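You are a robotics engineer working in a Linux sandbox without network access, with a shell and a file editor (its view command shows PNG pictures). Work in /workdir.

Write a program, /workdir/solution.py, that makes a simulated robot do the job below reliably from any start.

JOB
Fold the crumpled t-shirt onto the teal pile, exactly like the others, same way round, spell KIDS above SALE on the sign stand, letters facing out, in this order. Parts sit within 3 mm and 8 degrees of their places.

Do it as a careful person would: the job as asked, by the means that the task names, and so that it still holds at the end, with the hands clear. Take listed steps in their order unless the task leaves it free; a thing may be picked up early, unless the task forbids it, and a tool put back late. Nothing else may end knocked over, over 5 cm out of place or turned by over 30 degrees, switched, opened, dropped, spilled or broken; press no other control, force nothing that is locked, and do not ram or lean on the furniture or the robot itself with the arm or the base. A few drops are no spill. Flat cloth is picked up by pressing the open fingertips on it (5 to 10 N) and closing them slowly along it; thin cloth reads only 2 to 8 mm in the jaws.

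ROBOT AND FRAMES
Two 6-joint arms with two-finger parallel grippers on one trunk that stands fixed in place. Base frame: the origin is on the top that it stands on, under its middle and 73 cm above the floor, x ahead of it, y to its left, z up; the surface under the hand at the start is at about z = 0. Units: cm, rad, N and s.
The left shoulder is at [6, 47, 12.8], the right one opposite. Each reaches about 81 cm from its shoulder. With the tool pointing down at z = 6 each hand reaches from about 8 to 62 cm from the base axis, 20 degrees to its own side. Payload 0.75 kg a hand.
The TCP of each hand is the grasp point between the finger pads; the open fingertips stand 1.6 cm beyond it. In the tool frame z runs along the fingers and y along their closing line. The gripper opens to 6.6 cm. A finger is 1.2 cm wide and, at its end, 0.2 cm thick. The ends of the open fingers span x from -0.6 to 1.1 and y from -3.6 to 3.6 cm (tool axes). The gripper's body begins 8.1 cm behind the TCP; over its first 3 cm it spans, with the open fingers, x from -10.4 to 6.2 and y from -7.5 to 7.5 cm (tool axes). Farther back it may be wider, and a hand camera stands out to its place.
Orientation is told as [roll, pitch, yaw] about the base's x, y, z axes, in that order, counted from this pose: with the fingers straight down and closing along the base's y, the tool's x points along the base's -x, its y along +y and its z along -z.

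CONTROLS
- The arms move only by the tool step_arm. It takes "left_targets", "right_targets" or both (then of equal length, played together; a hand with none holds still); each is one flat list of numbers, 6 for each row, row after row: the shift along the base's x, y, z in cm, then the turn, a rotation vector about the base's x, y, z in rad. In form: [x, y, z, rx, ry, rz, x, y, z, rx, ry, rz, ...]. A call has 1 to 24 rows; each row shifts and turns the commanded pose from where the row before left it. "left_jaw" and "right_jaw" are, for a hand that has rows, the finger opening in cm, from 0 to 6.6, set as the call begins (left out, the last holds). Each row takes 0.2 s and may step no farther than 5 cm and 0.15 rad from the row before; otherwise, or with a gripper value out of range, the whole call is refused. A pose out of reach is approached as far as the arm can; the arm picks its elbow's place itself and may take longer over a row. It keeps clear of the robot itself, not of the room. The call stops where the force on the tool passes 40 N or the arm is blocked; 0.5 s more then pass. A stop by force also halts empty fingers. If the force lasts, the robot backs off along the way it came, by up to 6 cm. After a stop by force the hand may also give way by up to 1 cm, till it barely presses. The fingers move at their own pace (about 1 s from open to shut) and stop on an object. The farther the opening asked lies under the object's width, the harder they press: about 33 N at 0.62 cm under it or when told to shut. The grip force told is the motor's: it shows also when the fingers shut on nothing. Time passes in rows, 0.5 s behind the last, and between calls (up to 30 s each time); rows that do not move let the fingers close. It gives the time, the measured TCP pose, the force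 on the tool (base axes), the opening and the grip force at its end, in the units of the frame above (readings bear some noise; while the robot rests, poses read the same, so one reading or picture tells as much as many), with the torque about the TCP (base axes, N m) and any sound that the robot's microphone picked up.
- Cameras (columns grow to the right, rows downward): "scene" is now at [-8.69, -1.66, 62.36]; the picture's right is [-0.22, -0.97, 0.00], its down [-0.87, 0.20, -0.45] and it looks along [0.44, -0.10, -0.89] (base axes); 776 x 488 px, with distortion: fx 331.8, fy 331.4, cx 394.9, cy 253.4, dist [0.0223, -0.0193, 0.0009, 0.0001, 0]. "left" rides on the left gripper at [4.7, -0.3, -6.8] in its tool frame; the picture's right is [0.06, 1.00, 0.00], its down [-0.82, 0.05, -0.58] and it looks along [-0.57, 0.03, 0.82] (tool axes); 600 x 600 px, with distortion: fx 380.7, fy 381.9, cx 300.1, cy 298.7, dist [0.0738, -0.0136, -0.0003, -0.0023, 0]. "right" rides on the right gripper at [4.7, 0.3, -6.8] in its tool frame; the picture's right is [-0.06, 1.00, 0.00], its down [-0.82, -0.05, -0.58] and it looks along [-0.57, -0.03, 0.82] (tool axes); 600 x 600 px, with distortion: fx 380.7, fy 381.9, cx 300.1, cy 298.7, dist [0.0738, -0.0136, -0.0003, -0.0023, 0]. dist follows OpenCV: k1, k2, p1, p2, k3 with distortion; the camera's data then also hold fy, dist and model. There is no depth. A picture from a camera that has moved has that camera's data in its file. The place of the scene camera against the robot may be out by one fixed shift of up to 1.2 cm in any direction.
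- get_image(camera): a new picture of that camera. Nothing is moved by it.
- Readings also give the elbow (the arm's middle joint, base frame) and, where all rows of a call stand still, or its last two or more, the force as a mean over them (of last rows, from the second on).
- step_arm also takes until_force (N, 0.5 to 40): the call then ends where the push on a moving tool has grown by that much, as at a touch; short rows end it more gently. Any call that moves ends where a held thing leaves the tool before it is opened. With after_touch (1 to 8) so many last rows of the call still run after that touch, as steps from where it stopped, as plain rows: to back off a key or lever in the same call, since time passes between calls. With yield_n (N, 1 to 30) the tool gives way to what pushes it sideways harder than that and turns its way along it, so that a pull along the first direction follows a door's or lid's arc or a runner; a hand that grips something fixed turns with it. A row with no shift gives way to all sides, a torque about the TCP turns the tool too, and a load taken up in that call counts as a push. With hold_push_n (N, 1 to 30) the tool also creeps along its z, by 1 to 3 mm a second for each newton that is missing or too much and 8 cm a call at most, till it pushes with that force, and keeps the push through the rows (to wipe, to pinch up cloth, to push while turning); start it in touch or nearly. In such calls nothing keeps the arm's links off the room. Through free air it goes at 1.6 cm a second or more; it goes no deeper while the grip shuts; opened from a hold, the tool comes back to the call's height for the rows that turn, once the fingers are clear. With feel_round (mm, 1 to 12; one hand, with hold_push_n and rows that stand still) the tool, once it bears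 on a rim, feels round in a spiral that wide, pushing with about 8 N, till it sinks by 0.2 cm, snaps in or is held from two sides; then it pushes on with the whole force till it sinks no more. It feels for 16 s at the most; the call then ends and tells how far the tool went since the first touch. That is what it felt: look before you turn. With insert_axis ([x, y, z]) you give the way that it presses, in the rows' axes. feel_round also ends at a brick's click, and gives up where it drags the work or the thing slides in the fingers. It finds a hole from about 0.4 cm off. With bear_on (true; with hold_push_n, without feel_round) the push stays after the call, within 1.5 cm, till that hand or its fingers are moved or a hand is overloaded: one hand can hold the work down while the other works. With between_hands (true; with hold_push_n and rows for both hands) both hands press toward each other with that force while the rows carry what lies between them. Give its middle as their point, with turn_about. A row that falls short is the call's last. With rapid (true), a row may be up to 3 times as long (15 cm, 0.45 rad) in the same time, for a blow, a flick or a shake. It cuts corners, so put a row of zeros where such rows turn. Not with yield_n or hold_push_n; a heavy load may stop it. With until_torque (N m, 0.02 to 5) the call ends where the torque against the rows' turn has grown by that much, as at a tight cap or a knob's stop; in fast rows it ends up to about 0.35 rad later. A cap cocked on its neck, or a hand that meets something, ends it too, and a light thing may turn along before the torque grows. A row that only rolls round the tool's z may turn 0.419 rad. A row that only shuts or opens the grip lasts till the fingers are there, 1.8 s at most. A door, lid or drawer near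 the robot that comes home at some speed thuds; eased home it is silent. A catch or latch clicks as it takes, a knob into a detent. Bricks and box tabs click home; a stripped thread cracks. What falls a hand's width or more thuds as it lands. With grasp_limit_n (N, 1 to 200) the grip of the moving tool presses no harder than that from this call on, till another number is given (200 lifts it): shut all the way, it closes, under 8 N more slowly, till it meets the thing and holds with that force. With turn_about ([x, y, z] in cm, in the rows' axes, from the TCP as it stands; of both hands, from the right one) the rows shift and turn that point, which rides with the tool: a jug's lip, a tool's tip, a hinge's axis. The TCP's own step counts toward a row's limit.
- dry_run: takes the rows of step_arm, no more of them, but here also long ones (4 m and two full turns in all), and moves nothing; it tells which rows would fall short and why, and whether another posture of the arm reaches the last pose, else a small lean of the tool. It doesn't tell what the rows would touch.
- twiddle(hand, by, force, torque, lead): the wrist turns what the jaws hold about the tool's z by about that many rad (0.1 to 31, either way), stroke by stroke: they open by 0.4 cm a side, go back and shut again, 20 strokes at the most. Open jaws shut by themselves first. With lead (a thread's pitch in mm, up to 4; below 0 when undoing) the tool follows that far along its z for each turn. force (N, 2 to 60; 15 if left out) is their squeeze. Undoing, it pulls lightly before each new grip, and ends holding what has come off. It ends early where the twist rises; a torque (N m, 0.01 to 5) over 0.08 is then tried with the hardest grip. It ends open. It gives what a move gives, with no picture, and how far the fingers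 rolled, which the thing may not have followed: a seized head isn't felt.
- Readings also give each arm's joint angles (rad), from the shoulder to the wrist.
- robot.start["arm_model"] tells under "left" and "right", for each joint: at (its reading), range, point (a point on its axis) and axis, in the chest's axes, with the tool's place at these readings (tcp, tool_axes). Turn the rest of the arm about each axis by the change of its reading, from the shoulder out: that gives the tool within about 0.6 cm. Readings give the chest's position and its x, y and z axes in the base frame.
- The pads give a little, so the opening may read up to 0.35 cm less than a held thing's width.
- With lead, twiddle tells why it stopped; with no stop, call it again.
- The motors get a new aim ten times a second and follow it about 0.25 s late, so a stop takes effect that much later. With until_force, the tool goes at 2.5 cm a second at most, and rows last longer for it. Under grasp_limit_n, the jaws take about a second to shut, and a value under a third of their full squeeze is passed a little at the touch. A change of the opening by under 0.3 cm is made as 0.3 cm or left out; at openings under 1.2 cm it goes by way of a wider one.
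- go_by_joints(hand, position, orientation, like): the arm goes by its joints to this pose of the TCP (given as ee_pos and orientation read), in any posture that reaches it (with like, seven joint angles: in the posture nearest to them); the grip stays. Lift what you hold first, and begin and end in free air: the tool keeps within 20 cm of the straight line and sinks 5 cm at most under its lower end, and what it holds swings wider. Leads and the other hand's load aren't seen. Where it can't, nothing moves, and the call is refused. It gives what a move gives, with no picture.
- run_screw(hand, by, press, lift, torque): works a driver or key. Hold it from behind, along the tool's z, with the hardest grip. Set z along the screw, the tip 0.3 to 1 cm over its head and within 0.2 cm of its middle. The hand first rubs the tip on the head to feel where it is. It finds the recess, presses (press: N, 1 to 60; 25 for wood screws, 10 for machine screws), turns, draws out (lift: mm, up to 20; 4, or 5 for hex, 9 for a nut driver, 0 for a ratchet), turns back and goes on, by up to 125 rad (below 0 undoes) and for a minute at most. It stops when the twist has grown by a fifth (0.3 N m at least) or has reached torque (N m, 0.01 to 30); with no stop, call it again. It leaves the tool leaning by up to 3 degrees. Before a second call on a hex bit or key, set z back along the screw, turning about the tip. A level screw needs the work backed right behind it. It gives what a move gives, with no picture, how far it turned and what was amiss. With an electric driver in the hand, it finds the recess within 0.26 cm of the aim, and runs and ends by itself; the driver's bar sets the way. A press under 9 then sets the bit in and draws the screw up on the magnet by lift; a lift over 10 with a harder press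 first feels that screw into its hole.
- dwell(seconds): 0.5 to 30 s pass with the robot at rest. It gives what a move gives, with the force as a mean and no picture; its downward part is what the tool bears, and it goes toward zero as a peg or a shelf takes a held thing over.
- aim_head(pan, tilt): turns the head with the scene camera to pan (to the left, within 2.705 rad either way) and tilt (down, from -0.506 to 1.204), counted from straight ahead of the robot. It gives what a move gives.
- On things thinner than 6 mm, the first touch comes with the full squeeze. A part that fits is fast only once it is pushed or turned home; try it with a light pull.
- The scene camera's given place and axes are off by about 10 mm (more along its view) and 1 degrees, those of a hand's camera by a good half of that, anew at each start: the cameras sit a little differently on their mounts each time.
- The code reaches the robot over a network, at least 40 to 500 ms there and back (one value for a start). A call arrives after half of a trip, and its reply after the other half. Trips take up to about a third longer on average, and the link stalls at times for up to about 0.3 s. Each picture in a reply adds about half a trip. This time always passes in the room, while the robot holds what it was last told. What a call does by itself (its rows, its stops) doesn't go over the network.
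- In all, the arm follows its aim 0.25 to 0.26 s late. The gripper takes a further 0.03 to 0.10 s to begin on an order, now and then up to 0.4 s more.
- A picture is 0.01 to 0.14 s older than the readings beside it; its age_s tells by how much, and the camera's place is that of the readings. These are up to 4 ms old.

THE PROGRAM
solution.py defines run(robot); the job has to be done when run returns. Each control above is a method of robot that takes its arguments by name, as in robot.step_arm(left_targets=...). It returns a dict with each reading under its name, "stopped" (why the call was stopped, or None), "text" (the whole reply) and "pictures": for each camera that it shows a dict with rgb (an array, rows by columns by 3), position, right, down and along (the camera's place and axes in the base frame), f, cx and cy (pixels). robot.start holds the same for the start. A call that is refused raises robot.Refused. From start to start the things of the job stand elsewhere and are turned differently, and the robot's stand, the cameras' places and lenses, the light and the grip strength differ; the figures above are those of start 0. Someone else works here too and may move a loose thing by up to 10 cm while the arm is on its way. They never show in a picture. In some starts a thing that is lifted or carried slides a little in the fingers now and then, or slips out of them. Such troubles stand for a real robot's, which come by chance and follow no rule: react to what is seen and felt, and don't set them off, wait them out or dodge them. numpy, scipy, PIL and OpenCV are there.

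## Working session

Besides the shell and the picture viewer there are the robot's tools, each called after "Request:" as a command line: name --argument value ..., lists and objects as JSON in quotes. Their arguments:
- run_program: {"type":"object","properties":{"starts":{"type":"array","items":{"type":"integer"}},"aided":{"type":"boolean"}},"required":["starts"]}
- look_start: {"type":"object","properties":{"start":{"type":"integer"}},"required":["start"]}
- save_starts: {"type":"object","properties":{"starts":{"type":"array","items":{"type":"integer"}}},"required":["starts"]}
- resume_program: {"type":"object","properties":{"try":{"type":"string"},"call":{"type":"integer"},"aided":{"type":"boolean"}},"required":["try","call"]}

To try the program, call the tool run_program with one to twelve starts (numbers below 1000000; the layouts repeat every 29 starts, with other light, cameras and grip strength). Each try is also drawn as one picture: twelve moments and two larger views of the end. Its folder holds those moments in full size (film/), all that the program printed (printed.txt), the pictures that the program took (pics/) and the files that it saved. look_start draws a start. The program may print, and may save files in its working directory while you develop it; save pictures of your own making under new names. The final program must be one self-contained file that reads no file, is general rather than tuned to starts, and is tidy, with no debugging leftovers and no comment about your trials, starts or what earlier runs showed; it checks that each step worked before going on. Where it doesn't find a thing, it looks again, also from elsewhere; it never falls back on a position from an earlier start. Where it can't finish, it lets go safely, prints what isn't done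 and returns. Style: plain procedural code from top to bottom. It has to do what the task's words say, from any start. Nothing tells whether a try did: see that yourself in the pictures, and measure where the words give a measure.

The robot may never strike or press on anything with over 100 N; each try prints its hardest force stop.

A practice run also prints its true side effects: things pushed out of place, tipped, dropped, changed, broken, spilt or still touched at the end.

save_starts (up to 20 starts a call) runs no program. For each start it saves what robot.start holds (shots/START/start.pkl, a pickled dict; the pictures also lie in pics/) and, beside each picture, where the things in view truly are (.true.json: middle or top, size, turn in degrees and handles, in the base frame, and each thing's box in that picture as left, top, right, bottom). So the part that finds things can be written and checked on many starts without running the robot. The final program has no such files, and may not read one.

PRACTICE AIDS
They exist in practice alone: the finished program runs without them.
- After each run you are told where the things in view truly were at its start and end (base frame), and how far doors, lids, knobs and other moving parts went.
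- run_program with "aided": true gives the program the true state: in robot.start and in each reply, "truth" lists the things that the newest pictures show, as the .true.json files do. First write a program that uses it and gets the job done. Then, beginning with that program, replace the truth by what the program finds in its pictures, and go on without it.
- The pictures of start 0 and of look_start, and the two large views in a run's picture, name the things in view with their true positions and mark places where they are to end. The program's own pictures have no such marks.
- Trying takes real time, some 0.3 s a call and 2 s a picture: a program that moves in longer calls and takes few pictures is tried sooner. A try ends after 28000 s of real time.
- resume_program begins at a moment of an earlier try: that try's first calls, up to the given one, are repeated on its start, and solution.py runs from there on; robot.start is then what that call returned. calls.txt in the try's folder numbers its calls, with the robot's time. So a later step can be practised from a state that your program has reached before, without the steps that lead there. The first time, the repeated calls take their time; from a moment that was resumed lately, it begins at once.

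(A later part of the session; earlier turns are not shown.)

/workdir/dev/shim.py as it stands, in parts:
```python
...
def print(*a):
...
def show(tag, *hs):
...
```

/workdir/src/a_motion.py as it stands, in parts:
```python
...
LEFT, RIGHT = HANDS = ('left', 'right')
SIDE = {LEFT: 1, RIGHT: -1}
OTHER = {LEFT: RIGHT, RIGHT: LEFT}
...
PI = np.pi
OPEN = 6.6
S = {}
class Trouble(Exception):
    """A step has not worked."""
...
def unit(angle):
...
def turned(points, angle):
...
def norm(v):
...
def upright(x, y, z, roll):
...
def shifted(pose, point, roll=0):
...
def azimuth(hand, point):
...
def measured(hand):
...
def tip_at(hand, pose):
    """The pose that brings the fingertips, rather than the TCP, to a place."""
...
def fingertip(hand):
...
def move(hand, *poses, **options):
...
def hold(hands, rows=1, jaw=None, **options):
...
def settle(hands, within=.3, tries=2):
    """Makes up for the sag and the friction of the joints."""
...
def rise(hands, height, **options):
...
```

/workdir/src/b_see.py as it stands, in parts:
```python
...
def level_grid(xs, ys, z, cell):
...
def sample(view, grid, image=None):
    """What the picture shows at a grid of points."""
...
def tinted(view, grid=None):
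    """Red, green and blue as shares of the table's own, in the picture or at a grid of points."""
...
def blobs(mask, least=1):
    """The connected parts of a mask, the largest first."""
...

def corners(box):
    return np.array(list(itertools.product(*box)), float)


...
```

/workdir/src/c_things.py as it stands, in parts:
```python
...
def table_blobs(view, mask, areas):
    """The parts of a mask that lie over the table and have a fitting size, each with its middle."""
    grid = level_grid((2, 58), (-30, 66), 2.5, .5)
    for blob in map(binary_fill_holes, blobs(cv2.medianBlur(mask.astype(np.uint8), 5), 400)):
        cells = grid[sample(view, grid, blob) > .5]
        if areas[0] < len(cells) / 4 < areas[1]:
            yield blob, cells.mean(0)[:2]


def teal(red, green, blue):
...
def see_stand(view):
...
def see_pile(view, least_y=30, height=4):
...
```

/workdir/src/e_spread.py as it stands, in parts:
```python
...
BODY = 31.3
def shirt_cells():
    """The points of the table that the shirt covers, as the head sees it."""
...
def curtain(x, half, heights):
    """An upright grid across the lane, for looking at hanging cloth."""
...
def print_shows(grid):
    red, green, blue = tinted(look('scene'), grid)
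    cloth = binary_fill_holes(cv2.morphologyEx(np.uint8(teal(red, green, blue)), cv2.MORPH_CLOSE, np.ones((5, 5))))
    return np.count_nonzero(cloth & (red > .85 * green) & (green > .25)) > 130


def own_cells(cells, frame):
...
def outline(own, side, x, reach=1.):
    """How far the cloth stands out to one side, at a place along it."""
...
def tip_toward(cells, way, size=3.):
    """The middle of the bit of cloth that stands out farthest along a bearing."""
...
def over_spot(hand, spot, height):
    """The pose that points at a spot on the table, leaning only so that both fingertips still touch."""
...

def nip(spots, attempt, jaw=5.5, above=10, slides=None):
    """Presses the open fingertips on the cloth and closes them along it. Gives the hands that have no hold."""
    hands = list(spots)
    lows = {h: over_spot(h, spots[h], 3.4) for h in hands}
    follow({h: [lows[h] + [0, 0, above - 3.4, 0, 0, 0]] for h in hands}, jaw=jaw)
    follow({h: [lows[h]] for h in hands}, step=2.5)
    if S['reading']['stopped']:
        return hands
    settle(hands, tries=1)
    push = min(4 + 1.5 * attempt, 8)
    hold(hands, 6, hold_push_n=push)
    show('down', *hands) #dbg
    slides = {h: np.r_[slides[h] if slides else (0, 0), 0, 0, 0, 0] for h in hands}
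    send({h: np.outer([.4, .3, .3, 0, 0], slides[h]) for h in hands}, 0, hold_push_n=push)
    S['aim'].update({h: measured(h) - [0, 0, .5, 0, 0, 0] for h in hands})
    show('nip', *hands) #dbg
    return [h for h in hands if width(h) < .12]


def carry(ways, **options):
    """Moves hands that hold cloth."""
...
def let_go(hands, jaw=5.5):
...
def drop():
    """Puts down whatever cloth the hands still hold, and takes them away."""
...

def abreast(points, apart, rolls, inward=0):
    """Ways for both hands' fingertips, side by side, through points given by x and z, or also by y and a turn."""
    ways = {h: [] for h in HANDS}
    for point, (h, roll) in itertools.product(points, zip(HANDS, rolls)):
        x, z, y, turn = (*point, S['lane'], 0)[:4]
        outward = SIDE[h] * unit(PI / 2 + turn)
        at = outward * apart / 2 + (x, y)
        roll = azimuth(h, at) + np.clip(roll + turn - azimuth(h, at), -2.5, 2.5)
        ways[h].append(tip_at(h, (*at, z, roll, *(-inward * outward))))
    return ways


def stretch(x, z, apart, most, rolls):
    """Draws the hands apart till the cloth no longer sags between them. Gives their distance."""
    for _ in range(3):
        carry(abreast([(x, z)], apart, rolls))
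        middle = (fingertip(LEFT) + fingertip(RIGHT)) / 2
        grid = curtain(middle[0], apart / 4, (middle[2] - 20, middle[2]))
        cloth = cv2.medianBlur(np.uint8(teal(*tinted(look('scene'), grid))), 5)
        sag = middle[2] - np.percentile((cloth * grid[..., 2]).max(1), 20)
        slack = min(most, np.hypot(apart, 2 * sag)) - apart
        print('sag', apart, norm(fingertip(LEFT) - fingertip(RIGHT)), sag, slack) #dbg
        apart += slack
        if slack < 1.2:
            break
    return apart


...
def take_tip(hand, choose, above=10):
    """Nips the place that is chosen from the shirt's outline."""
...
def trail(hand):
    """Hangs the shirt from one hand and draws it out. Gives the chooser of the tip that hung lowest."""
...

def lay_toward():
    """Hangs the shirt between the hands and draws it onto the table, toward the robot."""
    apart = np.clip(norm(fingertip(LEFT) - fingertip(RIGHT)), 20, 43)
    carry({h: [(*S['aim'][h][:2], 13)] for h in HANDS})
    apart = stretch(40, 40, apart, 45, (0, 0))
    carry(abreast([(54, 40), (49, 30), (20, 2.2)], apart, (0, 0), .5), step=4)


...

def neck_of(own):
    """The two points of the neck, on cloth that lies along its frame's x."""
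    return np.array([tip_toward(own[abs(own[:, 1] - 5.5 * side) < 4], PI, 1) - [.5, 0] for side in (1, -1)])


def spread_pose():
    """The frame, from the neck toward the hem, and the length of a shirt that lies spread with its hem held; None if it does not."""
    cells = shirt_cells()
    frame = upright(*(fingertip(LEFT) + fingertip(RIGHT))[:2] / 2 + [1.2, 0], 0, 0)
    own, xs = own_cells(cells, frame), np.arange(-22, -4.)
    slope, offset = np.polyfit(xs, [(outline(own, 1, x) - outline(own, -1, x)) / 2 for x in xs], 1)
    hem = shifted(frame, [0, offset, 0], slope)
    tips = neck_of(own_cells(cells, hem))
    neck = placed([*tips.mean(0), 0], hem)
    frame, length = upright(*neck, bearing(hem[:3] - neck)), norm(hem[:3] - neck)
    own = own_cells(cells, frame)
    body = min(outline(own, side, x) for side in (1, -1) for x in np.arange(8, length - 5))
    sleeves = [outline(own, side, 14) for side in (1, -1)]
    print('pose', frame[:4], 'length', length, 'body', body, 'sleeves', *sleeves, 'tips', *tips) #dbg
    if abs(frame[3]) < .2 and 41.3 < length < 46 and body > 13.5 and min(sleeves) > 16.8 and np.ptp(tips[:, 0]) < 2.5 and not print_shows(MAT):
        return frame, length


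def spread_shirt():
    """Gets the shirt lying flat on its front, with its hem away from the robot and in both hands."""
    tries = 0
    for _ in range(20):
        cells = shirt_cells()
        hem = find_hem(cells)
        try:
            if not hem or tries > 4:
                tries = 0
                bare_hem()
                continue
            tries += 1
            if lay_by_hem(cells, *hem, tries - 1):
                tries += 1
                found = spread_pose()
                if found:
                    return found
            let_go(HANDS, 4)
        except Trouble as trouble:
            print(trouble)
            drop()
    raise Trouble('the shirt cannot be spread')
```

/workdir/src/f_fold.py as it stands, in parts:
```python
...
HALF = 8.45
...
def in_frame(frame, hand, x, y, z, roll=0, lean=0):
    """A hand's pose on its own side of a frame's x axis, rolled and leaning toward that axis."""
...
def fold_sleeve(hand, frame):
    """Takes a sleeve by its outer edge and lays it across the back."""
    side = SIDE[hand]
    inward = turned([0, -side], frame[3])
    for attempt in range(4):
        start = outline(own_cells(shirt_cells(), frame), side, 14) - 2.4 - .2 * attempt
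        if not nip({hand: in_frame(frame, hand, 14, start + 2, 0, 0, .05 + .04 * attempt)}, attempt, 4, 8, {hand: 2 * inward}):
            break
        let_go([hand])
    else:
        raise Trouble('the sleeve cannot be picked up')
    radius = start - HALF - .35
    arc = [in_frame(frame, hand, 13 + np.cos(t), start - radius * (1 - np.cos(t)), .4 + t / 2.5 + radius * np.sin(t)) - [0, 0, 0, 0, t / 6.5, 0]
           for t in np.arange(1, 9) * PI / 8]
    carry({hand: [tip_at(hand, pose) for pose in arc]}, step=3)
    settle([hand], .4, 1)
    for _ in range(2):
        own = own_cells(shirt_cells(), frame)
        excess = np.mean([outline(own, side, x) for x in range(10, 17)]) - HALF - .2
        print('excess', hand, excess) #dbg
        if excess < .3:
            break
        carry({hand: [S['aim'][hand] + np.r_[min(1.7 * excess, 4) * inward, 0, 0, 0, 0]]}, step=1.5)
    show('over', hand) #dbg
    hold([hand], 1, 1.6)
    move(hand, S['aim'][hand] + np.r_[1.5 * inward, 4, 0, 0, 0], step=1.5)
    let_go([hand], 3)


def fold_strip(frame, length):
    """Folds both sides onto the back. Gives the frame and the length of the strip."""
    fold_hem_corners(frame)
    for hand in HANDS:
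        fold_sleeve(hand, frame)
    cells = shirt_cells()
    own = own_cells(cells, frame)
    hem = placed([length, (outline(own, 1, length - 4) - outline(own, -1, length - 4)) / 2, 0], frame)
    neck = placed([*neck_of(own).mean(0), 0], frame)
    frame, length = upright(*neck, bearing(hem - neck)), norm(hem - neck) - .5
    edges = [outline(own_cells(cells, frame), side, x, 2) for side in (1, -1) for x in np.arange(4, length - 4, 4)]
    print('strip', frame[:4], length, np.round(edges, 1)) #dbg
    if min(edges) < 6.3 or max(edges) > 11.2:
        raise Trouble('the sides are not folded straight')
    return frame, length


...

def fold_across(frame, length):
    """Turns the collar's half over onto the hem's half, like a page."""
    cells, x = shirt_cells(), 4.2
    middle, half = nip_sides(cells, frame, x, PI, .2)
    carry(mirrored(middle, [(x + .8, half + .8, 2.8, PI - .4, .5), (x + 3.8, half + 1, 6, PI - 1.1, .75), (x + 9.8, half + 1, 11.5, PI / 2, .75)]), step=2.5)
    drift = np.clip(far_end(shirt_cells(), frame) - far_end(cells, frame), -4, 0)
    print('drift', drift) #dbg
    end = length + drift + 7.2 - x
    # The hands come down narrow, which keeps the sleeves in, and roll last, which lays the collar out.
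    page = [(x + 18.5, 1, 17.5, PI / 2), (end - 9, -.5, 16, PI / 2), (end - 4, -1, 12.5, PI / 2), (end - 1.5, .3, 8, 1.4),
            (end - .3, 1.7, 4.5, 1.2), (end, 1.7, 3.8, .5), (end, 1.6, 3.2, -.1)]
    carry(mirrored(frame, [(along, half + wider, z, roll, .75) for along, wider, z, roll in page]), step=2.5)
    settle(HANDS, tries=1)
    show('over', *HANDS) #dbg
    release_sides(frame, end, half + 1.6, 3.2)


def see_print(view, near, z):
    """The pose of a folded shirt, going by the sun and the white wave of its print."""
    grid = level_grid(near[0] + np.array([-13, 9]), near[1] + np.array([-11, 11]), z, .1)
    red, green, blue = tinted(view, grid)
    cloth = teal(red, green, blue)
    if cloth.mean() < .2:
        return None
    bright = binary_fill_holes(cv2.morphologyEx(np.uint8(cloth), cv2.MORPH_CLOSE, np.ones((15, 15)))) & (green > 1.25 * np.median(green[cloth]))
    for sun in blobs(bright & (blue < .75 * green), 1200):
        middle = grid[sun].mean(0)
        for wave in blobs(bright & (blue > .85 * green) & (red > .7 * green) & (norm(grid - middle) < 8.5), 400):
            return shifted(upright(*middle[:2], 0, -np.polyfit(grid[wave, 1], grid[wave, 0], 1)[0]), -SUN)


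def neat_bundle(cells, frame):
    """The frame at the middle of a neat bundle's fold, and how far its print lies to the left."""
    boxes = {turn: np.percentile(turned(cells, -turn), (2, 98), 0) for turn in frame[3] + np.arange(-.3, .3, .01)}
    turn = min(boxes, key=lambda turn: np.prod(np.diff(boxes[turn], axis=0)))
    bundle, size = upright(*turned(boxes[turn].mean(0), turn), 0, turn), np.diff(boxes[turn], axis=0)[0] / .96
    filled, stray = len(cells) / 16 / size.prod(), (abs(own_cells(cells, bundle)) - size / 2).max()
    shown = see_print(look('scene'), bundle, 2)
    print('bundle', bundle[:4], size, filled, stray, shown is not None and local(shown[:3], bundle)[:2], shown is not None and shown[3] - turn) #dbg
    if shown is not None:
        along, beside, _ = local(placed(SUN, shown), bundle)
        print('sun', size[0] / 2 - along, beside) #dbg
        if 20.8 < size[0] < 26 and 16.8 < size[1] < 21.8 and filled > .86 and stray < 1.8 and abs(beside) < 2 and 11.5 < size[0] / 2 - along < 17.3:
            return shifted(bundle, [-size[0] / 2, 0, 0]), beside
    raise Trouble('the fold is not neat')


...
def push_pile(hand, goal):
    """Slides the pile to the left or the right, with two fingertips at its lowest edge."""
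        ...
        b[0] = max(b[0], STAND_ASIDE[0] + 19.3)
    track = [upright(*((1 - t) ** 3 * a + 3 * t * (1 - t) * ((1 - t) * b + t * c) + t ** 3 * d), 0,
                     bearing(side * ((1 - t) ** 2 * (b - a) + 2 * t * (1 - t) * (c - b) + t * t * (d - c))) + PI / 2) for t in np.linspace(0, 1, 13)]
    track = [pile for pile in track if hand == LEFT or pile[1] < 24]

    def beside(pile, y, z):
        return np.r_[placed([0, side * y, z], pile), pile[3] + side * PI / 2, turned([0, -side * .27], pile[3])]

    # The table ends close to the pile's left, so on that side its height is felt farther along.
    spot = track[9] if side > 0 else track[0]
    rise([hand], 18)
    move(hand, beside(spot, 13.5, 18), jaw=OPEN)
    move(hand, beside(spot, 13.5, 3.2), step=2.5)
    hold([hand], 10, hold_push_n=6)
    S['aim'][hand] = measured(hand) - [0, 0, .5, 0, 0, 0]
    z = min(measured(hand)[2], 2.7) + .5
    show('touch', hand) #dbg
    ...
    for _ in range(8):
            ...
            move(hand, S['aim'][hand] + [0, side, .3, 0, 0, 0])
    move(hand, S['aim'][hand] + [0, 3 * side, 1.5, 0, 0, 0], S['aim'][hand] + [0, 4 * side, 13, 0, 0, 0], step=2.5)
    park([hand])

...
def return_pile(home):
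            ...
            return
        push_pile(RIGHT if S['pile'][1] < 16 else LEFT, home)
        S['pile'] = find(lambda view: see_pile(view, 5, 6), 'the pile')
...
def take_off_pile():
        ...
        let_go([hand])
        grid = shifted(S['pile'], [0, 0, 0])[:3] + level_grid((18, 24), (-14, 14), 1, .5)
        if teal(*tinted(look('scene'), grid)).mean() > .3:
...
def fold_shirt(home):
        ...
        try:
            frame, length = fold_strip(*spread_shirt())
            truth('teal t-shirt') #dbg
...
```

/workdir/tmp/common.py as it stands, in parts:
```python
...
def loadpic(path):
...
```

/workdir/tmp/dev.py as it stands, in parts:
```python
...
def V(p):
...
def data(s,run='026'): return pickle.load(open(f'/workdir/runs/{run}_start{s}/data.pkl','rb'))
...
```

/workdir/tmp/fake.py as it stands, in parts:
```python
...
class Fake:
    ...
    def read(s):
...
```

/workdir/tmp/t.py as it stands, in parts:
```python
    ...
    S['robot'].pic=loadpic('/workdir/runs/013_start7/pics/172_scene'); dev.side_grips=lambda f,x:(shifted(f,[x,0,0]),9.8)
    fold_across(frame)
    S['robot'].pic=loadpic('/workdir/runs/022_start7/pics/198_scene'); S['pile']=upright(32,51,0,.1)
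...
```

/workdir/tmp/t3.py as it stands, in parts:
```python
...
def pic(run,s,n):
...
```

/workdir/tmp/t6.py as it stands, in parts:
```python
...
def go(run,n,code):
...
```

View /workdir/tmp/m.png

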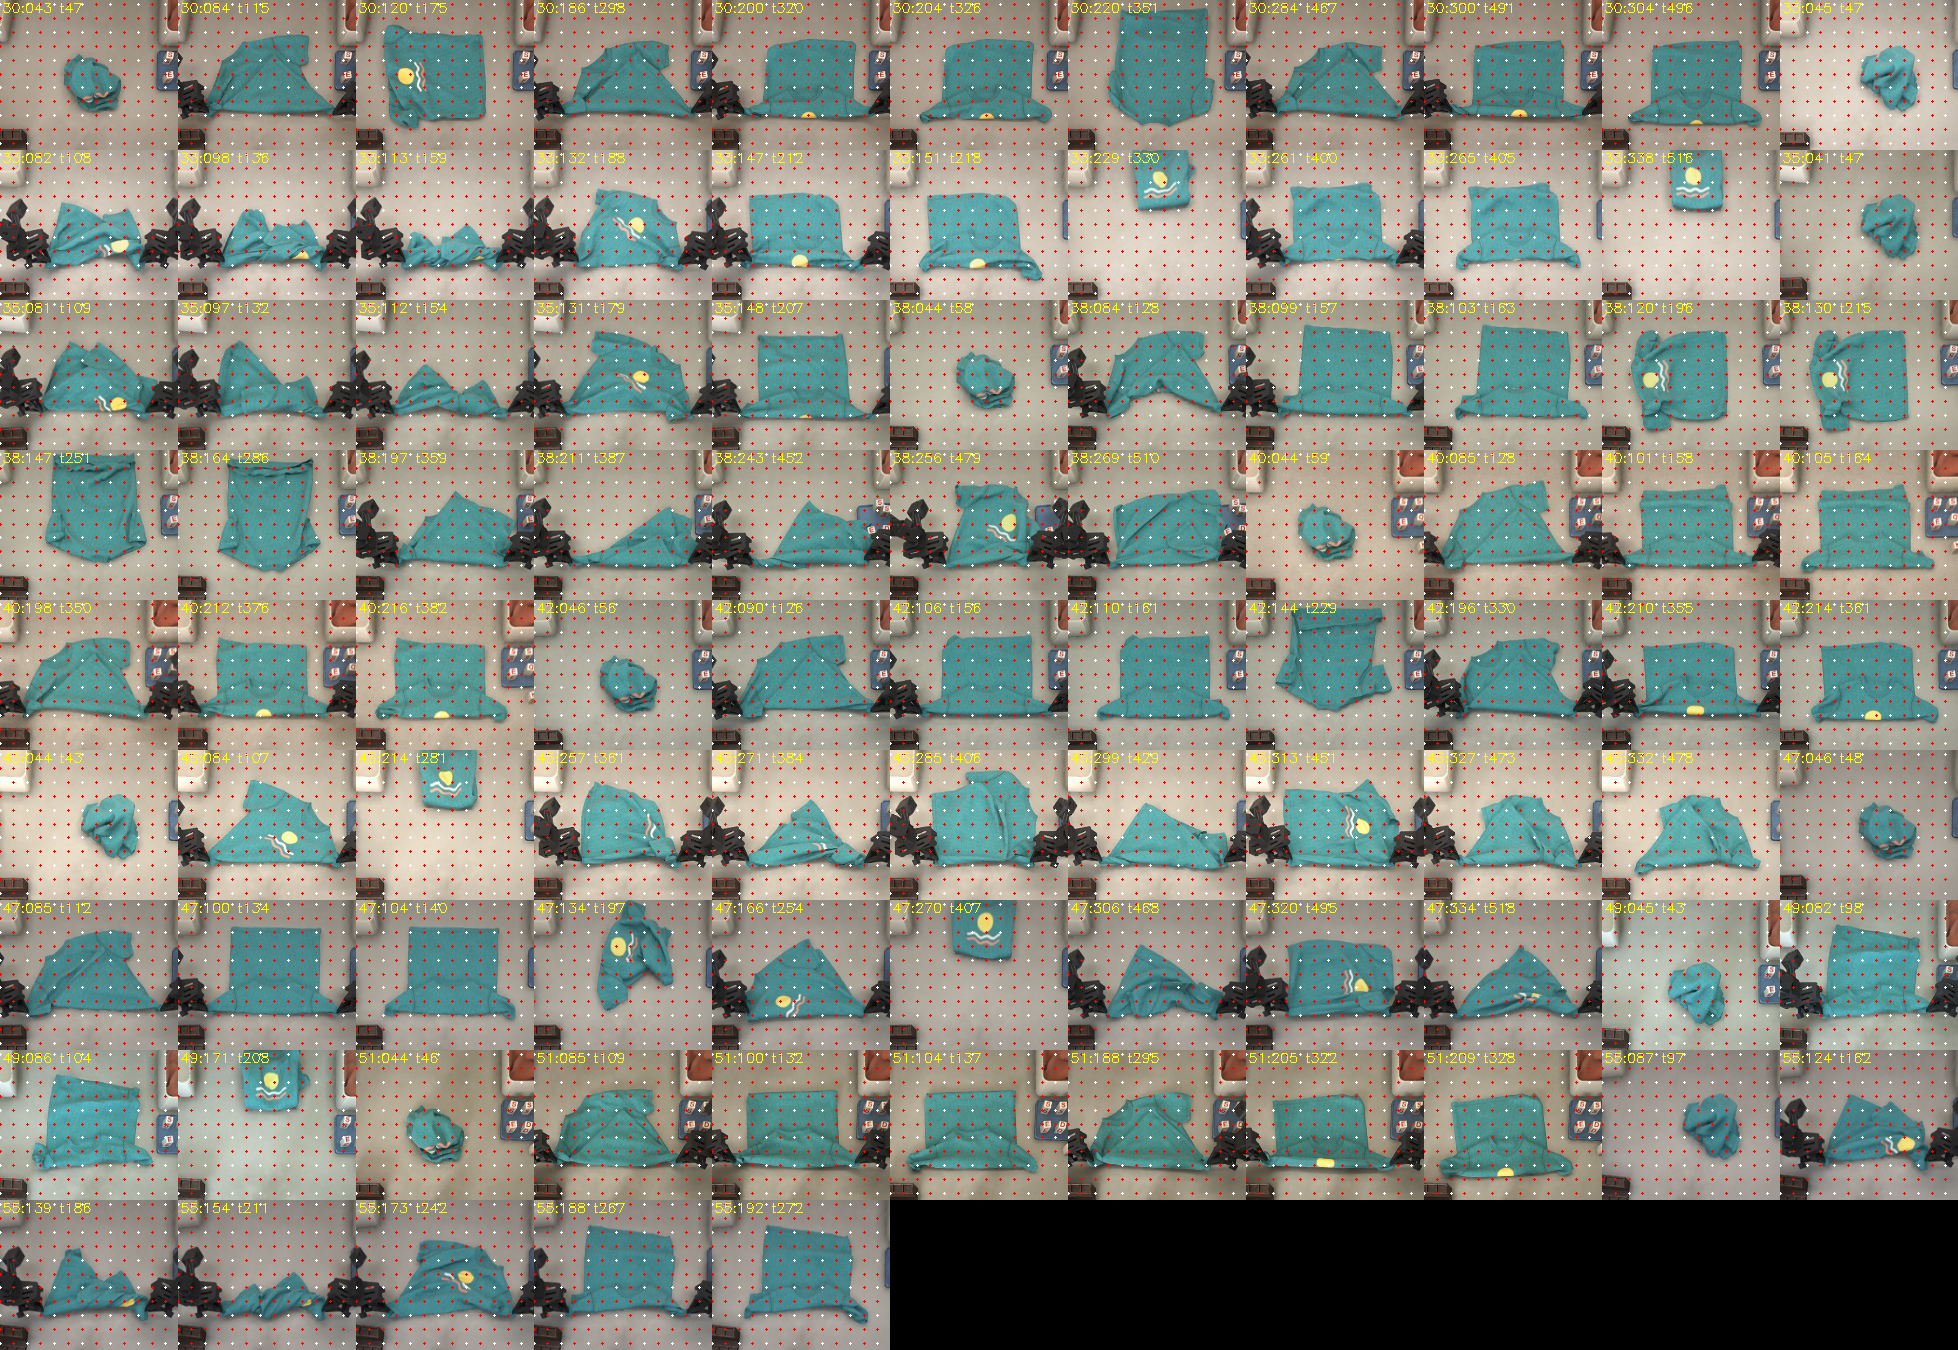

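```bash
cd /workdir/tmp; for s in 30 33 35 38 40 42 45 47 49 51 55; do echo -n "$s: "; awk '/sag/{a=$3; g=$5} /nip/{h=substr($3,1,1) $(NF-8)} /\] hem \[/{if(p) printf "%s %s ap%.0f sag%.0f f%s | ", $1, n, a, g, $NF; } /nip/{n=substr($3,1,1)} {p=($2=="sag")}' ../runs/053_start$s/log.txt; echo; done
```

```text
30: [115] l ap43 sag1 f0.87 | [138] r ap43 sag2 f1.0 | [175] r ap26 sag0 f0.98 | [298] l ap43 sag4 f0.86 | [320] r ap43 sag2 f0.97 | [467] l ap42 sag3 f0.85 | [491] r ap44 sag5 f0.98 | 
33: [108] l ap31 sag0 f0.78 | [136] l ap33 sag0 f0.71 | [159] l ap31 sag0 f0.56 | [188] r ap32 sag6 f0.91 | [212] l ap37 sag1 f0.97 | [400] l ap38 sag3 f0.99 | 
35: [109] l ap35 sag3 f0.82 | [132] l ap35 sag1 f0.73 | [154] l ap39 sag1 f0.57 | [179] r ap40 sag8 f0.86 | [207] l ap45 sag4 f0.99 | 
38: [128] l ap37 sag5 f0.87 | [157] r ap43 sag2 f0.98 | [196] r ap26 sag0 f0.99 | [359] l ap36 sag0 f0.89 | [387] r ap39 sag1 f0.71 | [452] r ap38 sag0 f0.89 | [479] l ap28 sag0 f0.88 | [510] r ap37 sag3 f0.83 | 
40: [128] l ap44 sag4 f0.85 | [158] r ap43 sag4 f0.97 | [200] r ap26 sag0 f1.01 | [350] l ap39 sag5 f0.85 | [376] r ap43 sag2 f0.98 | 
42: [126] l ap44 sag4 f0.87 | [156] r ap43 sag1 f0.98 | [196] r ap26 sag0 f1.0 | [330] l ap37 sag4 f0.86 | [355] r ap40 sag4 f0.97 | 
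45: [107] l ap42 sag4 f0.84 | [129] l ap40 sag0 f1.0 | [361] l ap33 sag1 f0.88 | [384] l ap39 sag2 f0.71 | [406] r ap31 sag2 f0.9 | [429] r ap41 sag4 f0.81 | [451] l ap33 sag2 f0.89 | [473] r ap39 sag4 f0.83 | 
47: [112] l ap45 sag6 f0.86 | [134] r ap43 sag5 f0.99 | [171] r ap26 sag0 f1.01 | [254] l ap39 sag4 f0.9 | [277] r ap33 sag0 f1.01 | [468] l ap37 sag4 f0.78 | [495] l ap35 sag0 f0.88 | [518] l ap42 sag3 f0.8 | 
49: [98] l ap36 sag1 f0.99 | [266] l ap37 sag3 f1.0 | 
51: [109] l ap40 sag4 f0.88 | [132] r ap41 sag0 f0.97 | [170] r ap26 sag0 f1.0 | [295] l ap38 sag4 f0.84 | [322] r ap42 sag3 f0.97 | 
55: [162] l ap35 sag0 f0.77 | [186] l ap35 sag0 f0.65 | [211] l ap34 sag1 f0.55 | [242] r ap40 sag7 f0.89 | [267] l ap40 sag4 f0.98 | 
```

```bash
cd /workdir && cp src/e_spread.py dev/e_spread_053.py && cp src/f_fold.py dev/f_fold_053.py && python - <<'E'
import re
p='src/e_spread.py'; s=open(p).read()
s=s.replace('''def nip(spots, attempt, jaw=5.5, above=10, slides=None):
    """Presses the open fingertips on the cloth and closes them along it. Gives the hands that have no hold."""
    hands = list(spots)
    lows = {h: over_spot(h, spots[h], 3.4) for h in hands}
''','''def off_the_tray(spot, jaw):
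    """The spot, moved to the left where a fingertip would come down on the tray."""
    least = S['tray'][:, 1].max() + 1.4 + jaw / 2 * abs(np.cos(spot[3]))
    return np.r_[spot[0], max(spot[1], least), spot[2:]] if spot[0] > S['tray'][:, 0].min() - 3.5 else spot


def nip(spots, attempt, jaw=5.5, above=10, slides=None):
    """Presses the open fingertips on the cloth and closes them along it. Gives the hands that have no hold."""
    hands = list(spots)
    lows = {h: over_spot(h, off_the_tray(spots[h], jaw), 3.4) for h in hands}
''')
a=s.index('def lay_toward():'); b=s.index('def neck_of(own):')
s=s[:a]+'''def take_far_apart():
    """From any heap: takes the shirt by two tips that lie far apart."""
    hand = LEFT
    take_tip(hand, lambda cells, size: tip_toward(cells, 2.4, size), above=14)
    for turn in range(4):
        choose = trail(hand)
        keep = turn > 0 and norm(choose(shirt_cells(), 3) - S['aim'][hand][:2]) > 25
        if not keep:
            let_go([hand])
        hand = OTHER[hand]
        take_tip(hand, choose)
        if keep:
            return
    raise Trouble('the shirt does not hang out')


def take_sleeves():
    for hand in HANDS:
        take_tip(hand, lambda cells, size: tip_toward(cells[cells[:, 0] < 38], SIDE[hand] * PI / 2, size))


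def change_hands():
    """Puts the held tips down one beyond the other and takes each with the other hand, which turns the shirt round."""
    carry(abreast([(23, 13), (32, 27, S['lane'] + 6, -PI / 4), (35.5, 22, 11, -PI / 2), (35.5, 2.2, -6, -PI / 2)], 26, (0, 0)))
    tips = {OTHER[h]: fingertip(h)[:2] for h in HANDS}
    let_go(HANDS)
    for hand in (RIGHT, LEFT):
        take_tip(hand, lambda cells, size: tip_toward(cells[norm(cells - tips[hand]).argsort()[:1200]], -PI / 2, size))
    carry({h: [(*S['aim'][h][:2], 13), (37 - 10 * SIDE[h], S['lane'] + 11 * SIDE[h], 26)] for h in HANDS})


def lay_toward():
    """Hangs the shirt between the hands and draws it onto the table. Gives their distance, and whether the print went under."""
    apart = np.clip(norm(fingertip(LEFT) - fingertip(RIGHT)), 20, 43)
    rise(HANDS, 13)
    apart = stretch(40, 40, apart, 45, (0, 0))
    face_down = print_shows(curtain(40, 14, (14, 42)))
    carry(abreast([(54, 40), (49, 30), (20, 2.2)], apart, (0, 0), .5), step=4)
    print('laid', apart, face_down) #dbg
    return apart, face_down


def find_hem(cells):
    """The middle and the outward bearing of the hem, if it lies open at the far side."""
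    found = []
    for way in np.radians(np.arange(-36, 37, 2)):
        own = turned(cells, -way)
        edge = np.percentile(own[:, 0], 99)
        strip = own[own[:, 0] > edge - 17, 1]
        middle = np.median(strip)
        filled = np.sign(BODY / 2 - abs(strip - middle)).sum() / (16 * 17 * BODY)
        found.append((filled, turned([edge + .3, middle], way), way))
    filled, middle, way = max(found, key=lambda hem: hem[0])
    print('hem', middle, way, filled) #dbg
    return (middle, way) if filled > .945 else None


def bare_hem():
    """Changes the holds on the shirt till it lies on its front with the hem open, and lets go."""
    changes = []
    for _ in range(8):
        apart, face_down = lay_toward()
        cells = shirt_cells()
        if not find_hem(cells):
            # Held across from a sleeve to the hem, the hand nearer to the far tip has the hem; held along one side, the other.
            hand = LEFT if (tip_toward(cells, 0)[1] > S['lane']) == (apart > 36) else RIGHT
            hand = OTHER[hand] if changes[-2:] == [hand, hand] else hand
            changes.append(hand)
            let_go([hand])
            take_tip(hand, lambda cells, size: tip_toward(cells[cells[:, 0] > cells[:, 0].max() - 7], .6 * SIDE[hand], size))
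        elif face_down:
            return let_go(HANDS)
        else:
            changes = []
            change_hands()
    raise Trouble('the hem does not come to lie open')


def hem_corners(cells, middle, way, attempt):
    """The spots at which to nip the hem's corners."""
    ends = cells[norm(cells - middle) < 21]
    spots, inset = {}, 1.15 + .15 * attempt
    for h in HANDS:
        outward, sideways = unit(way), SIDE[h] * unit(way + PI / 2)
        near = cells[norm(cells - ends[(ends @ (outward + sideways)).argmax()]) < 5]
        spot = outward * (np.percentile(near @ outward, 85) - inset) + sideways * (np.percentile(near @ sideways, 85) - inset)
        spots[h] = np.r_[spot, 0, way, -(.03 + .015 * attempt) * sideways]
    return spots


def lay_by_hem():
    """Hangs the shirt by its hem's corners and draws it out away from the robot, still held."""
    for attempt in range(4):
        cells = shirt_cells()
        hem = find_hem(cells)
        if not hem:
            raise Trouble('the hem does not lie open')
        if not nip(hem_corners(cells, *hem, attempt), attempt + 1, 4.5):
            break
        let_go(HANDS, 4)
    else:
        raise Trouble('the hem cannot be picked up')
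    middle, way = hem
    x, y = middle - 6 * unit(way)
    carry(abreast([(x, 13, y, way), (36, 31, S['lane'], way / 2)], 26.5, (0, 0)))
    apart = stretch(34, 45.5, 26.5, 30, (0, 0)) + .7
    carry(abreast([(11, 46)], apart, (0, 0)))
    carry(abreast([(17, 41), (44, 10), (51, 4), (56.5, 1.6)], apart, (0, 0)), step=4.9)


'''+s[b:]
a=s.index('def spread_shirt():')
s=s[:a]+'''def spread_shirt():
    """Gets the shirt lying flat on its front, with its hem away from the robot and in both hands."""
    take = take_far_apart
    for _ in range(8):
        try:
            take()
            bare_hem()
            lay_by_hem()
            found = spread_pose()
            if found:
                return found
            let_go(HANDS, 4)
            take = take_sleeves
        except Trouble as trouble:
            print(trouble)
            drop()
            take = take_far_apart
    raise Trouble('the shirt cannot be spread')
'''
# rolls are always the same now
s=s.replace('def abreast(points, apart, rolls, inward=0):','def abreast(points, apart, inward=0):')
s=s.replace('''    for point, (h, roll) in itertools.product(points, zip(HANDS, rolls)):
''','''    for point, h in itertools.product(points, HANDS):
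''')
s=s.replace('''        at = outward * apart / 2 + (x, y)
        roll = azimuth(h, at) + np.clip(roll + turn - azimuth(h, at), -2.5, 2.5)
        ways[h].append(tip_at(h, (*at, z, roll, *(-inward * outward))))
''','''        ways[h].append(tip_at(h, (*(outward * apart / 2 + (x, y)), z, turn, *(-inward * outward))))
''')
s=s.replace('def stretch(x, z, apart, most, rolls):','def stretch(x, z, apart, most):').replace('apart, rolls))','apart))').replace(', (0, 0))',')').replace(', (0, 0), .5)',', .5)')
s=s.replace('41.3 < length < 46','41 < length < 46')
open(p,'w').write(s)

p='src/f_fold.py'; s=open(p).read()
s=s.replace('''    radius = start - HALF - .35
    arc = [in_frame(frame, hand, 13 + np.cos(t), start''','''    radius = start - HALF
    arc = [in_frame(frame, hand, 14, start''')
s=s.replace('''for x in range(10, 17)]) - HALF - .2''','''for x in range(8, 17)]) - HALF''')
s=s.replace('''def fold_across(frame, length):''','''def fold_across(frame):''').replace('end = length + drift + 7.2 - x','end = 48 + drift - x')
s=s.replace('''(end - .3, 1.7, 4.5, 1.2), (end, 1.7, 3.8, .5), (end, 1.6, 3.2, -.1)]''','''(end - .3, 1.5, 4.5, 1.2), (end, 1.5, 3.8, .5), (end, 1.5, 3.2, -.1)]''').replace('half + 1.6, 3.2)','half + 1.5, 3.2)')
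s=s.replace('''Gives the frame and the length of the strip."""''','''Gives the frame of the strip."""''').replace('''        raise Trouble('the sides are not folded straight')
    return frame, length''','''        raise Trouble('the sides are not folded straight')
    return frame''')
s=s.replace('frame, length = fold_strip(*spread_shirt())','frame = fold_strip(*spread_shirt())').replace('fold_across(frame, length)','fold_across(frame)')
s=s.replace('''    filled, stray = len(cells) / 16 / size.prod(), (abs(own_cells(cells, bundle)) - size / 2).max()
''','''    own = own_cells(cells, bundle)
    edges = np.array([[outline(own, side, x, .5) for x in np.arange(-8, 8)] for side in (1, -1)])
    filled, stray = len(cells) / 16 / size.prod(), (edges.max(1) - np.median(edges, 1)).max()
''')
s=s.replace('''20.8 < size[0] < 26 and 16.8 < size[1] < 21.8 and filled > .86 and stray < 1.8 and abs(beside) < 2 and 11.5 < size[0] / 2 - along < 17.3''','''20.3 < size[0] < 25 and 16.8 < size[1] < 20.8 and filled > .9 and stray < 1.7 and abs(beside) < 1.6 and 10.8 < size[0] / 2 - along < 17''')
a=s.index("    # The table ends close to the pile's left"); b=s.index("    move(hand, S['aim'][hand] + [0, 3 * side, 1.5")
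s=s[:a]+'''    def touch_table():
        hold([hand], 8, hold_push_n=6)
        S['aim'][hand] = measured(hand) - [0, 0, .5, 0, 0, 0]

    # The table ends close to the pile's left, so on that side its height is felt farther along.
    spot = track[9] if side > 0 else track[0]
    rise([hand], 18)
    move(hand, beside(spot, 13.5, 18), jaw=OPEN)
    move(hand, beside(spot, 13.5, 3.2), step=2.5)
    touch_table()
    z = min(measured(hand)[2], 2.4) + .5
    show('touch', hand) #dbg
    if side > 0:
        move(hand, beside(spot, 13.5, 14), beside(track[0], 13.5, 14))
        move(hand, beside(track[0], 13.5, z), step=2.5)
        settle([hand], .2)
        move(hand, beside(track[0], 9, z), step=1.5)
    for _ in range(10):
        ahead = [beside(pile, 10.6, S['aim'][hand][2]) for pile in track if side * (S['aim'][hand][1] - beside(pile, 10.6, z)[1]) > .5]
        show('leg', hand) #dbg
        if not ahead:
            break
        if not move(hand, *ahead[:3], step=1.5, hold_push_n=3, insert_axis=[0, 0, -1]) or measured(hand)[2] > z + .1:
            move(hand, S['aim'][hand] + [0, 1.5 * side, .3, 0, 0, 0])
            touch_table()
'''+s[b:]
s=s.replace('''        push_pile(RIGHT if S['pile'][1] < 16 else LEFT, home)''','''        push_pile(RIGHT if S['pile'][1] < 16 else LEFT, home - [0, .7, 0, 0, 0, 0])''')
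s=s.replace("shifted(S['pile'], [0, 0, 0])[:3] + level_grid","S['pile'][:3] + level_grid")
open(p,'w').write(s)

p='src/c_things.py'; s=open(p).read()
s=s.replace('''    for blob in map(binary_fill_holes, blobs(cv2.medianBlur(mask.astype(np.uint8), 5), 400)):
''','''    for blob in blobs(cv2.medianBlur(mask.astype(np.uint8), 5), 400):
        blob = solid_part(blob, 9)
''')
open(p,'w').write(s)
p='src/b_see.py'; s=open(p).read()
s=s.replace('''def corners(box):''','''def solid_part(mask, gap):
    """A mask with its narrow gaps closed and its holes filled."""
    return binary_fill_holes(cv2.morphologyEx(np.uint8(mask), cv2.MORPH_CLOSE, np.ones((gap, gap))))


def corners(box):''')
open(p,'w').write(s)
p='src/e_spread.py'; s=open(p).read()
s=s.replace("binary_fill_holes(cv2.morphologyEx(np.uint8(teal(red, green, blue)), cv2.MORPH_CLOSE, np.ones((5, 5))))","solid_part(teal(red, green, blue), 5)")
open(p,'w').write(s)
p='src/f_fold.py'; s=open(p).read()
s=s.replace("binary_fill_holes(cv2.morphologyEx(np.uint8(cloth), cv2.MORPH_CLOSE, np.ones((15, 15))))","solid_part(cloth, 15)")
open(p,'w').write(s)
E
grep -n "abreast\|stretch(" src/*.py; cat dev/p7.py dev/st3.py; cat tmp/t6.py | head -40
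```

```text
src/e_spread.py:100:def abreast(points, apart, inward=0):
src/e_spread.py:110:def stretch(x, z, apart, most):
src/e_spread.py:113:        carry(abreast([(x, z)], apart))
src/e_spread.py:174:    carry(abreast([(23, 13), (32, 27, S['lane'] + 6, -PI / 4), (35.5, 22, 11, -PI / 2), (35.5, 2.2, -6, -PI / 2)], 26))
src/e_spread.py:186:    apart = stretch(40, 40, apart, 45)
src/e_spread.py:188:    carry(abreast([(54, 40), (49, 30), (20, 2.2)], apart, .5), step=4)
src/e_spread.py:255:    carry(abreast([(x, 13, y, way), (36, 31, S['lane'], way / 2)], 26.5))
src/e_spread.py:256:    apart = stretch(34, 45.5, 26.5, 30) + .7
src/e_spread.py:257:    carry(abreast([(11, 46)], apart))
src/e_spread.py:258:    carry(abreast([(17, 41), (44, 10), (51, 4), (56.5, 1.6)], apart), step=4.9)

def run(robot):
    init(robot); S.update(STATE); dump()
    home = S['pile']
    S['pile'] = upright(25.76, -5.73, 0, .06)
    truth('teal t-shirt', 'folded teal t-shirt')
    try:
        return_pile(home)
    except Trouble as t:
        print(t)
    truth('teal t-shirt', 'folded teal t-shirt')

STATE = {'fix': {'scene': np.array([0.3878711448178249, 1.9283349289367975, -0.819165392550195, -0.01773815026119293, 0.015176636268760323, 0.0032946037846617138]), 'left': np.array([-0.12244426336187199, 0.3699474552868257, -0.3001606607457653, 0.0010968013329942007, -0.00072765723816527, 0.002667861376339073]), 'right': np.array([-0.3699923107728807, 0.2741267826677809, -0.2373072525292411, 0.0014422143862348486, 0.0012975029016652855, 0.005524719046193761])}, 'table': np.array([158.0, 151.99365234375, 142.6865234375]), 'pile': np.array([32.63651914626491, 45.923399246704335, 0.0, 0.02700617283950635, 0.0, 0.0]), 'lane': -4.0}
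import builtins,numpy as np
from fake import Fake,loadpic
g={}; exec(open('/workdir/solution.py').read(),g); exec(open('/workdir/dev/st3.py').read(),g)
g['dump']=g['truth']=lambda *a:0
g['print']=g['log']=lambda *a:builtins.print(*a)
g['show']=lambda tag,*hs:[builtins.print(tag,h,g['measured'](h).round(2)) for h in hs]
import glob
def go(run,n,code):
    f=[f for f in glob.glob(f'/workdir/runs/{run}_start3/pics/*scene.png') if int(f.split('/')[-1].split('_')[0])==n][0]
    g['init'](Fake(loadpic(f[:-4]))); g['S'].update(g['STATE'])
    try: exec(code,g)
    except g['Trouble'] as t: print('TROUBLE',t)
F="upright(15.79,-8.26,0,.1)"
go('045',290,f"fold_across({F},41.4)")
go('045',290,f"fold_strip({F},41.4)")
go('045',310,f"c=shirt_cells(); f,b=neat_bundle(c,{F}); fetch_pile(f)")
go('046',331,"S['pile']=upright(25.7,-5.7,0,.05); take_off_pile()")
go('045',290,"take_tip(RIGHT, lambda cells, size: tip_toward(cells, -.6, size))")
go('045',290,"width=lambda h:0; take_tip(RIGHT, lambda cells, size: tip_toward(cells, -.6, size))")
go('045',290,"c=shirt_cells(); lay_by_hem(c,np.array([56,-4.]),0.,1)")
```

```bash
cd /workdir/tmp; cat > t12.py <<'E'
import dev,os
from dev import *
from t3 import pic
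from common import loadpic
H={30:[97,198,298],33:[145,259],35:[146],38:[97],40:[99,210],42:[104,208],45:[98],47:[98,178],49:[80,201],51:[98,203],55:[186]}
for s,ns in H.items():
    for n in ns:
        v=pic('053',s,n); S['lane']=pickle.load(open(f'/workdir/runs/053_start{s}/S.pkl','rb'))['lane']
        grid=curtain(40,14,(14,42)); r,g,b=tinted(v,grid)
        print((s,n),np.count_nonzero(solid_part(teal(r,g,b),5)&(r>.85*g)&(g>.25)),end='; ')
print()
for s,n in ((33,222),(33,332),(35,224),(40,284),(42,282),(45,208),(47,265),(49,164),(49,275),(51,277),(55,269)):
    pic('053',s,n)
    try: neat_bundle(shirt_cells(),upright(0,0,0,0)); print(s,'ok')
    except Trouble as t: print(s,t)
d='/workdir/runs/053_start31'
v=V(loadpic(d+'/pics/003_scene')); S['table']=np.median(sample(v, level_grid((10, 60), (-20, 20), 0, 1)), (0, 1))
print(see_pile(V(loadpic(d+'/pics/018_scene'))))
for s in H:
    v=pic('053',s,18); print(s,see_pile(v)[:4],see_stand(v)[:4])
E
python t12.py 2>&1 | grep -v '^sun' | cut -c1-700; cat fake.py | head -50
```

```text
(30, 97) 19; (30, 198) 631; (30, 298) 387; (33, 145) 283; (33, 259) 699; (35, 146) 598; (38, 97) 18; (40, 99) 0; (40, 210) 416; (42, 104) 0; (42, 208) 364; (45, 98) 679; (47, 98) 0; (47, 178) 696; (49, 80) 558; (49, 201) 428; (51, 98) 4; (51, 203) 362; (55, 186) 467; 
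bundle [51.91 -4.24  0.    0.07] [21.64 20.14] 0.9821991965441231 2.445575436665287 [1.61 1.35] 0.10297887711929432
33 the fold is not neat
bundle [51.5  -4.13  0.    0.  ] [21.88 18.49] 1.0011814889336015 0.4999999999999982 [3.18 0.84] -0.03012809227417731
33 ok
bundle [52.75 -4.    0.    0.  ] [23.44 19.79] 0.9954357894736842 0.25000000000000355 [2.58 1.25] 0.1325459816842019
35 ok
bundle [53.07  1.23  0.    0.2 ] [21.68 19.77] 0.9875894897678249 0.9684465112239327 [ 2.51 -0.34] -0.07022196715989881
40 ok
bundle [51.98 -2.97  0.    0.15] [21.04 19.5 ] 0.9959610097693788 0.2901646565183782 [1.61 0.18] 0.09308228113592273
42 ok
bundle [52.62 -3.37  0.    0.02] [23.02 20.06] 0.9866886192648865 0.7298346723065894 [1.44 0.32] -0.14186492943600615
45 ok
bundle [53.08 -3.69  0.   -0.11] [23.67 21.99] 0.9917282798680538 0.38645582433840886 [ 2.84 -0.75] -0.007819550142628542
47 the fold is not neat
bundle [51.62 -4.4   0.    0.07] [22.33 22.09] 0.9605973154158873 2.901069370052685 [1.28 0.6 ] -0.1249940471697825
49 the fold is not neat
bundle [51.93 -3.98  0.    0.13] [21.04 19.68] 0.9731555918127899 1.3440917797907588 [2.13 0.63] -0.0004556619837111642
49 ok
bundle [51.15 -0.27  0.    0.02] [21.81 19.53] 0.9636324101296304 2.179571347573143 [ 1.95 -0.61] 0.042823724504408855
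51 the fold is not neat
bundle [52.88 -3.93  0.    0.07] [23.8  19.19] 0.9932578133994358 0.5420570668658815 [2.62 0.22] -0.08696823555403138
55 ok
[33.69 47.01  0.   -0.04  0.    0.  ]
30 [32.47 47.02  0.   -0.01] [38.3  27.16  0.    1.54]
33 [32.18 41.68  0.    0.01] [36.01 16.93  0.   -2.63]
35 [32.28 41.09  0.    0.08] [34.3  22.73  0.    0.08]
38 [32.48 46.4   0.    0.01] [33.36 25.12  0.    1.95]
40 [31.55 49.57  0.    0.04] [38.18 27.46  0.   -1.5 ]
42 [31.7  45.32  0.   -0.12] [34.38 23.09  0.    0.78]
45 [32.43 39.59  0.    0.01] [33.22 20.37  0.    3.03]
47 [32.59 39.96  0.    0.2 ] [35.95 16.7   0.   -3.05]
49 [29.49 47.58  0.   -0.03] [32.88 26.99  0.    1.55]
51 [32.43 51.8   0.   -0.02] [34.14 31.62  0.    1.46]
55 [32.36 39.85  0.   -0.12] [34.29 17.46  0.    1.03]
from dev import *
import dev
class Fake:
    def __init__(s,pic):
        s.pic=pic; s.t=0
        s.p={'left':np.array([24,44,32.]),'right':np.array([24,-44,32.])}; s.R={h:Rot.identity() for h in s.p}; s.w={h:6.6 for h in s.p}
        s.start=s.read()
    def read(s):
        d=dict(t=s.t,stopped=None,text='')
        for h in s.p: d.update({h+'_ee_pos':s.p[h].copy(),h+'_orientation':s.R[h].as_euler('xyz'),h+'_width':s.w[h],h+'_wrist_force':np.zeros(3)})
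        return d
    def step_arm(s,**k):
        for h in s.p:
            if h+'_targets' in k:
                rows=np.reshape(k[h+'_targets'],(-1,6)); assert 1<=len(rows)<=24
                for r in rows:
                    assert norm(r[:3])<=5 and norm(r[3:])<=.15,(r,h)
                    s.p[h]=s.p[h]+r[:3]; s.R[h]=Rot.from_rotvec(r[3:])*s.R[h]
                if h+'_jaw' in k: s.w[h]=max(k[h+'_jaw'],.5)
        s.t+=.2*len(rows)+.7
        return s.read()
    def get_image(s,camera): return dict(pictures={camera:s.pic})
    def aim_head(s,**k): pass
def setup(pic):
    S.update(robot=Fake(pic),aim={},fix={}); S['reading']=S['robot'].start; S['aim'].update({h:measured(h) for h in HANDS})
    S['table']=np.median(sample(V(pic),level_grid((58,64),(-25,15),0,1)),(0,1)); S['pile']=upright(32,42,0,0); S['lane']=-5
    dev.show=lambda tag,*hs:[print(tag,'%.0f'%S['reading']['t'],h,measured(h),S['aim'][h]-measured(h)) for h in hs]
```

```bash
cd /workdir
cat dev/g1.py | head -45; cd tmp; python - <<'E'
from dev import *
D=data(0); print(type(D), D.keys() if isinstance(D,dict) else len(D))
E
```

```text
def run(robot):
    init(robot)
    D = []
    def grab(tag, cam):
        r = robot.get_image(camera=cam)
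        D.append(dict(tag=tag, cam=cam, pic=r['pictures'][cam], truth=r.get('truth'), r={k: v for k, v in S['reading'].items() if k not in ('pictures', 'text')}))
        return r.get('truth')
    robot.aim_head(pan=0, tilt=.95)
    park()
    T = grab('park', 'scene')
    for x, w, z in ((52, 10, 14), (52, 10, 6), (36, 12, 16), (15, 12, 16), (15, 12, 6)):
        follow({h: [(x, w * SIDE[h] - 3, z, 0, 0, -.6 * SIDE[h])] for h in HANDS}, jaw=0)
        show('cal', *HANDS)
        if z < 10 or x == 36:
            grab('cal', 'scene')
        if z < 10: rise(HANDS, 16)
    st = [t for t in T if t['name'] == 'sign stand'][0]
    tr = [t for t in T if t['name'] == 'letter tray'][0]
    bl = [t for t in T if t['name'] == 'letter block']
    yaw = np.radians(st['yaw'])
    c = np.array(st['centre'][:2]); t = np.array(tr['centre'][:2])
    roll = roll_for(LEFT, c, yaw + PI / 2)
    follow({LEFT: [(*c, 20, roll)], RIGHT: [(t[0] - 2, t[1], 22, 0)]}, jaw=OPEN)
    grab('high', 'left'); grab('high', 'right')
    follow({LEFT: [(*c, 12, roll)], RIGHT: [(t[0] - 2, t[1], 15, 0, .4, 0)]})
    grab('mid', 'left'); grab('mid', 'right')
    for k, (u, v, z) in enumerate(((-4.8, 2.8, 9.5), (4.8, 2.8, 9.5), (-1.6, -2.8, 8), (4.8, -2.8, 8))):
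        b = bl[2 * k]
        p = c + turned([u, v], yaw)
        q = b['centre'][:2]
        follow({LEFT: [(*p, z, roll)], RIGHT: [(*q, 8, roll_for(RIGHT, q, np.radians(b['yaw']) + PI / 2))]}, jaw=4.4)
        show('before', *HANDS)
        settle(HANDS, .1, 1)
        show('after1', *HANDS)
        settle(HANDS, .1, 1)
        show('after2', *HANDS)
        grab('low', 'left'); grab('low', 'right')
        rise(HANDS, 11)
    park()
    pickle.dump(D, open('data.pkl', 'wb'))
<class 'list'> 16
```

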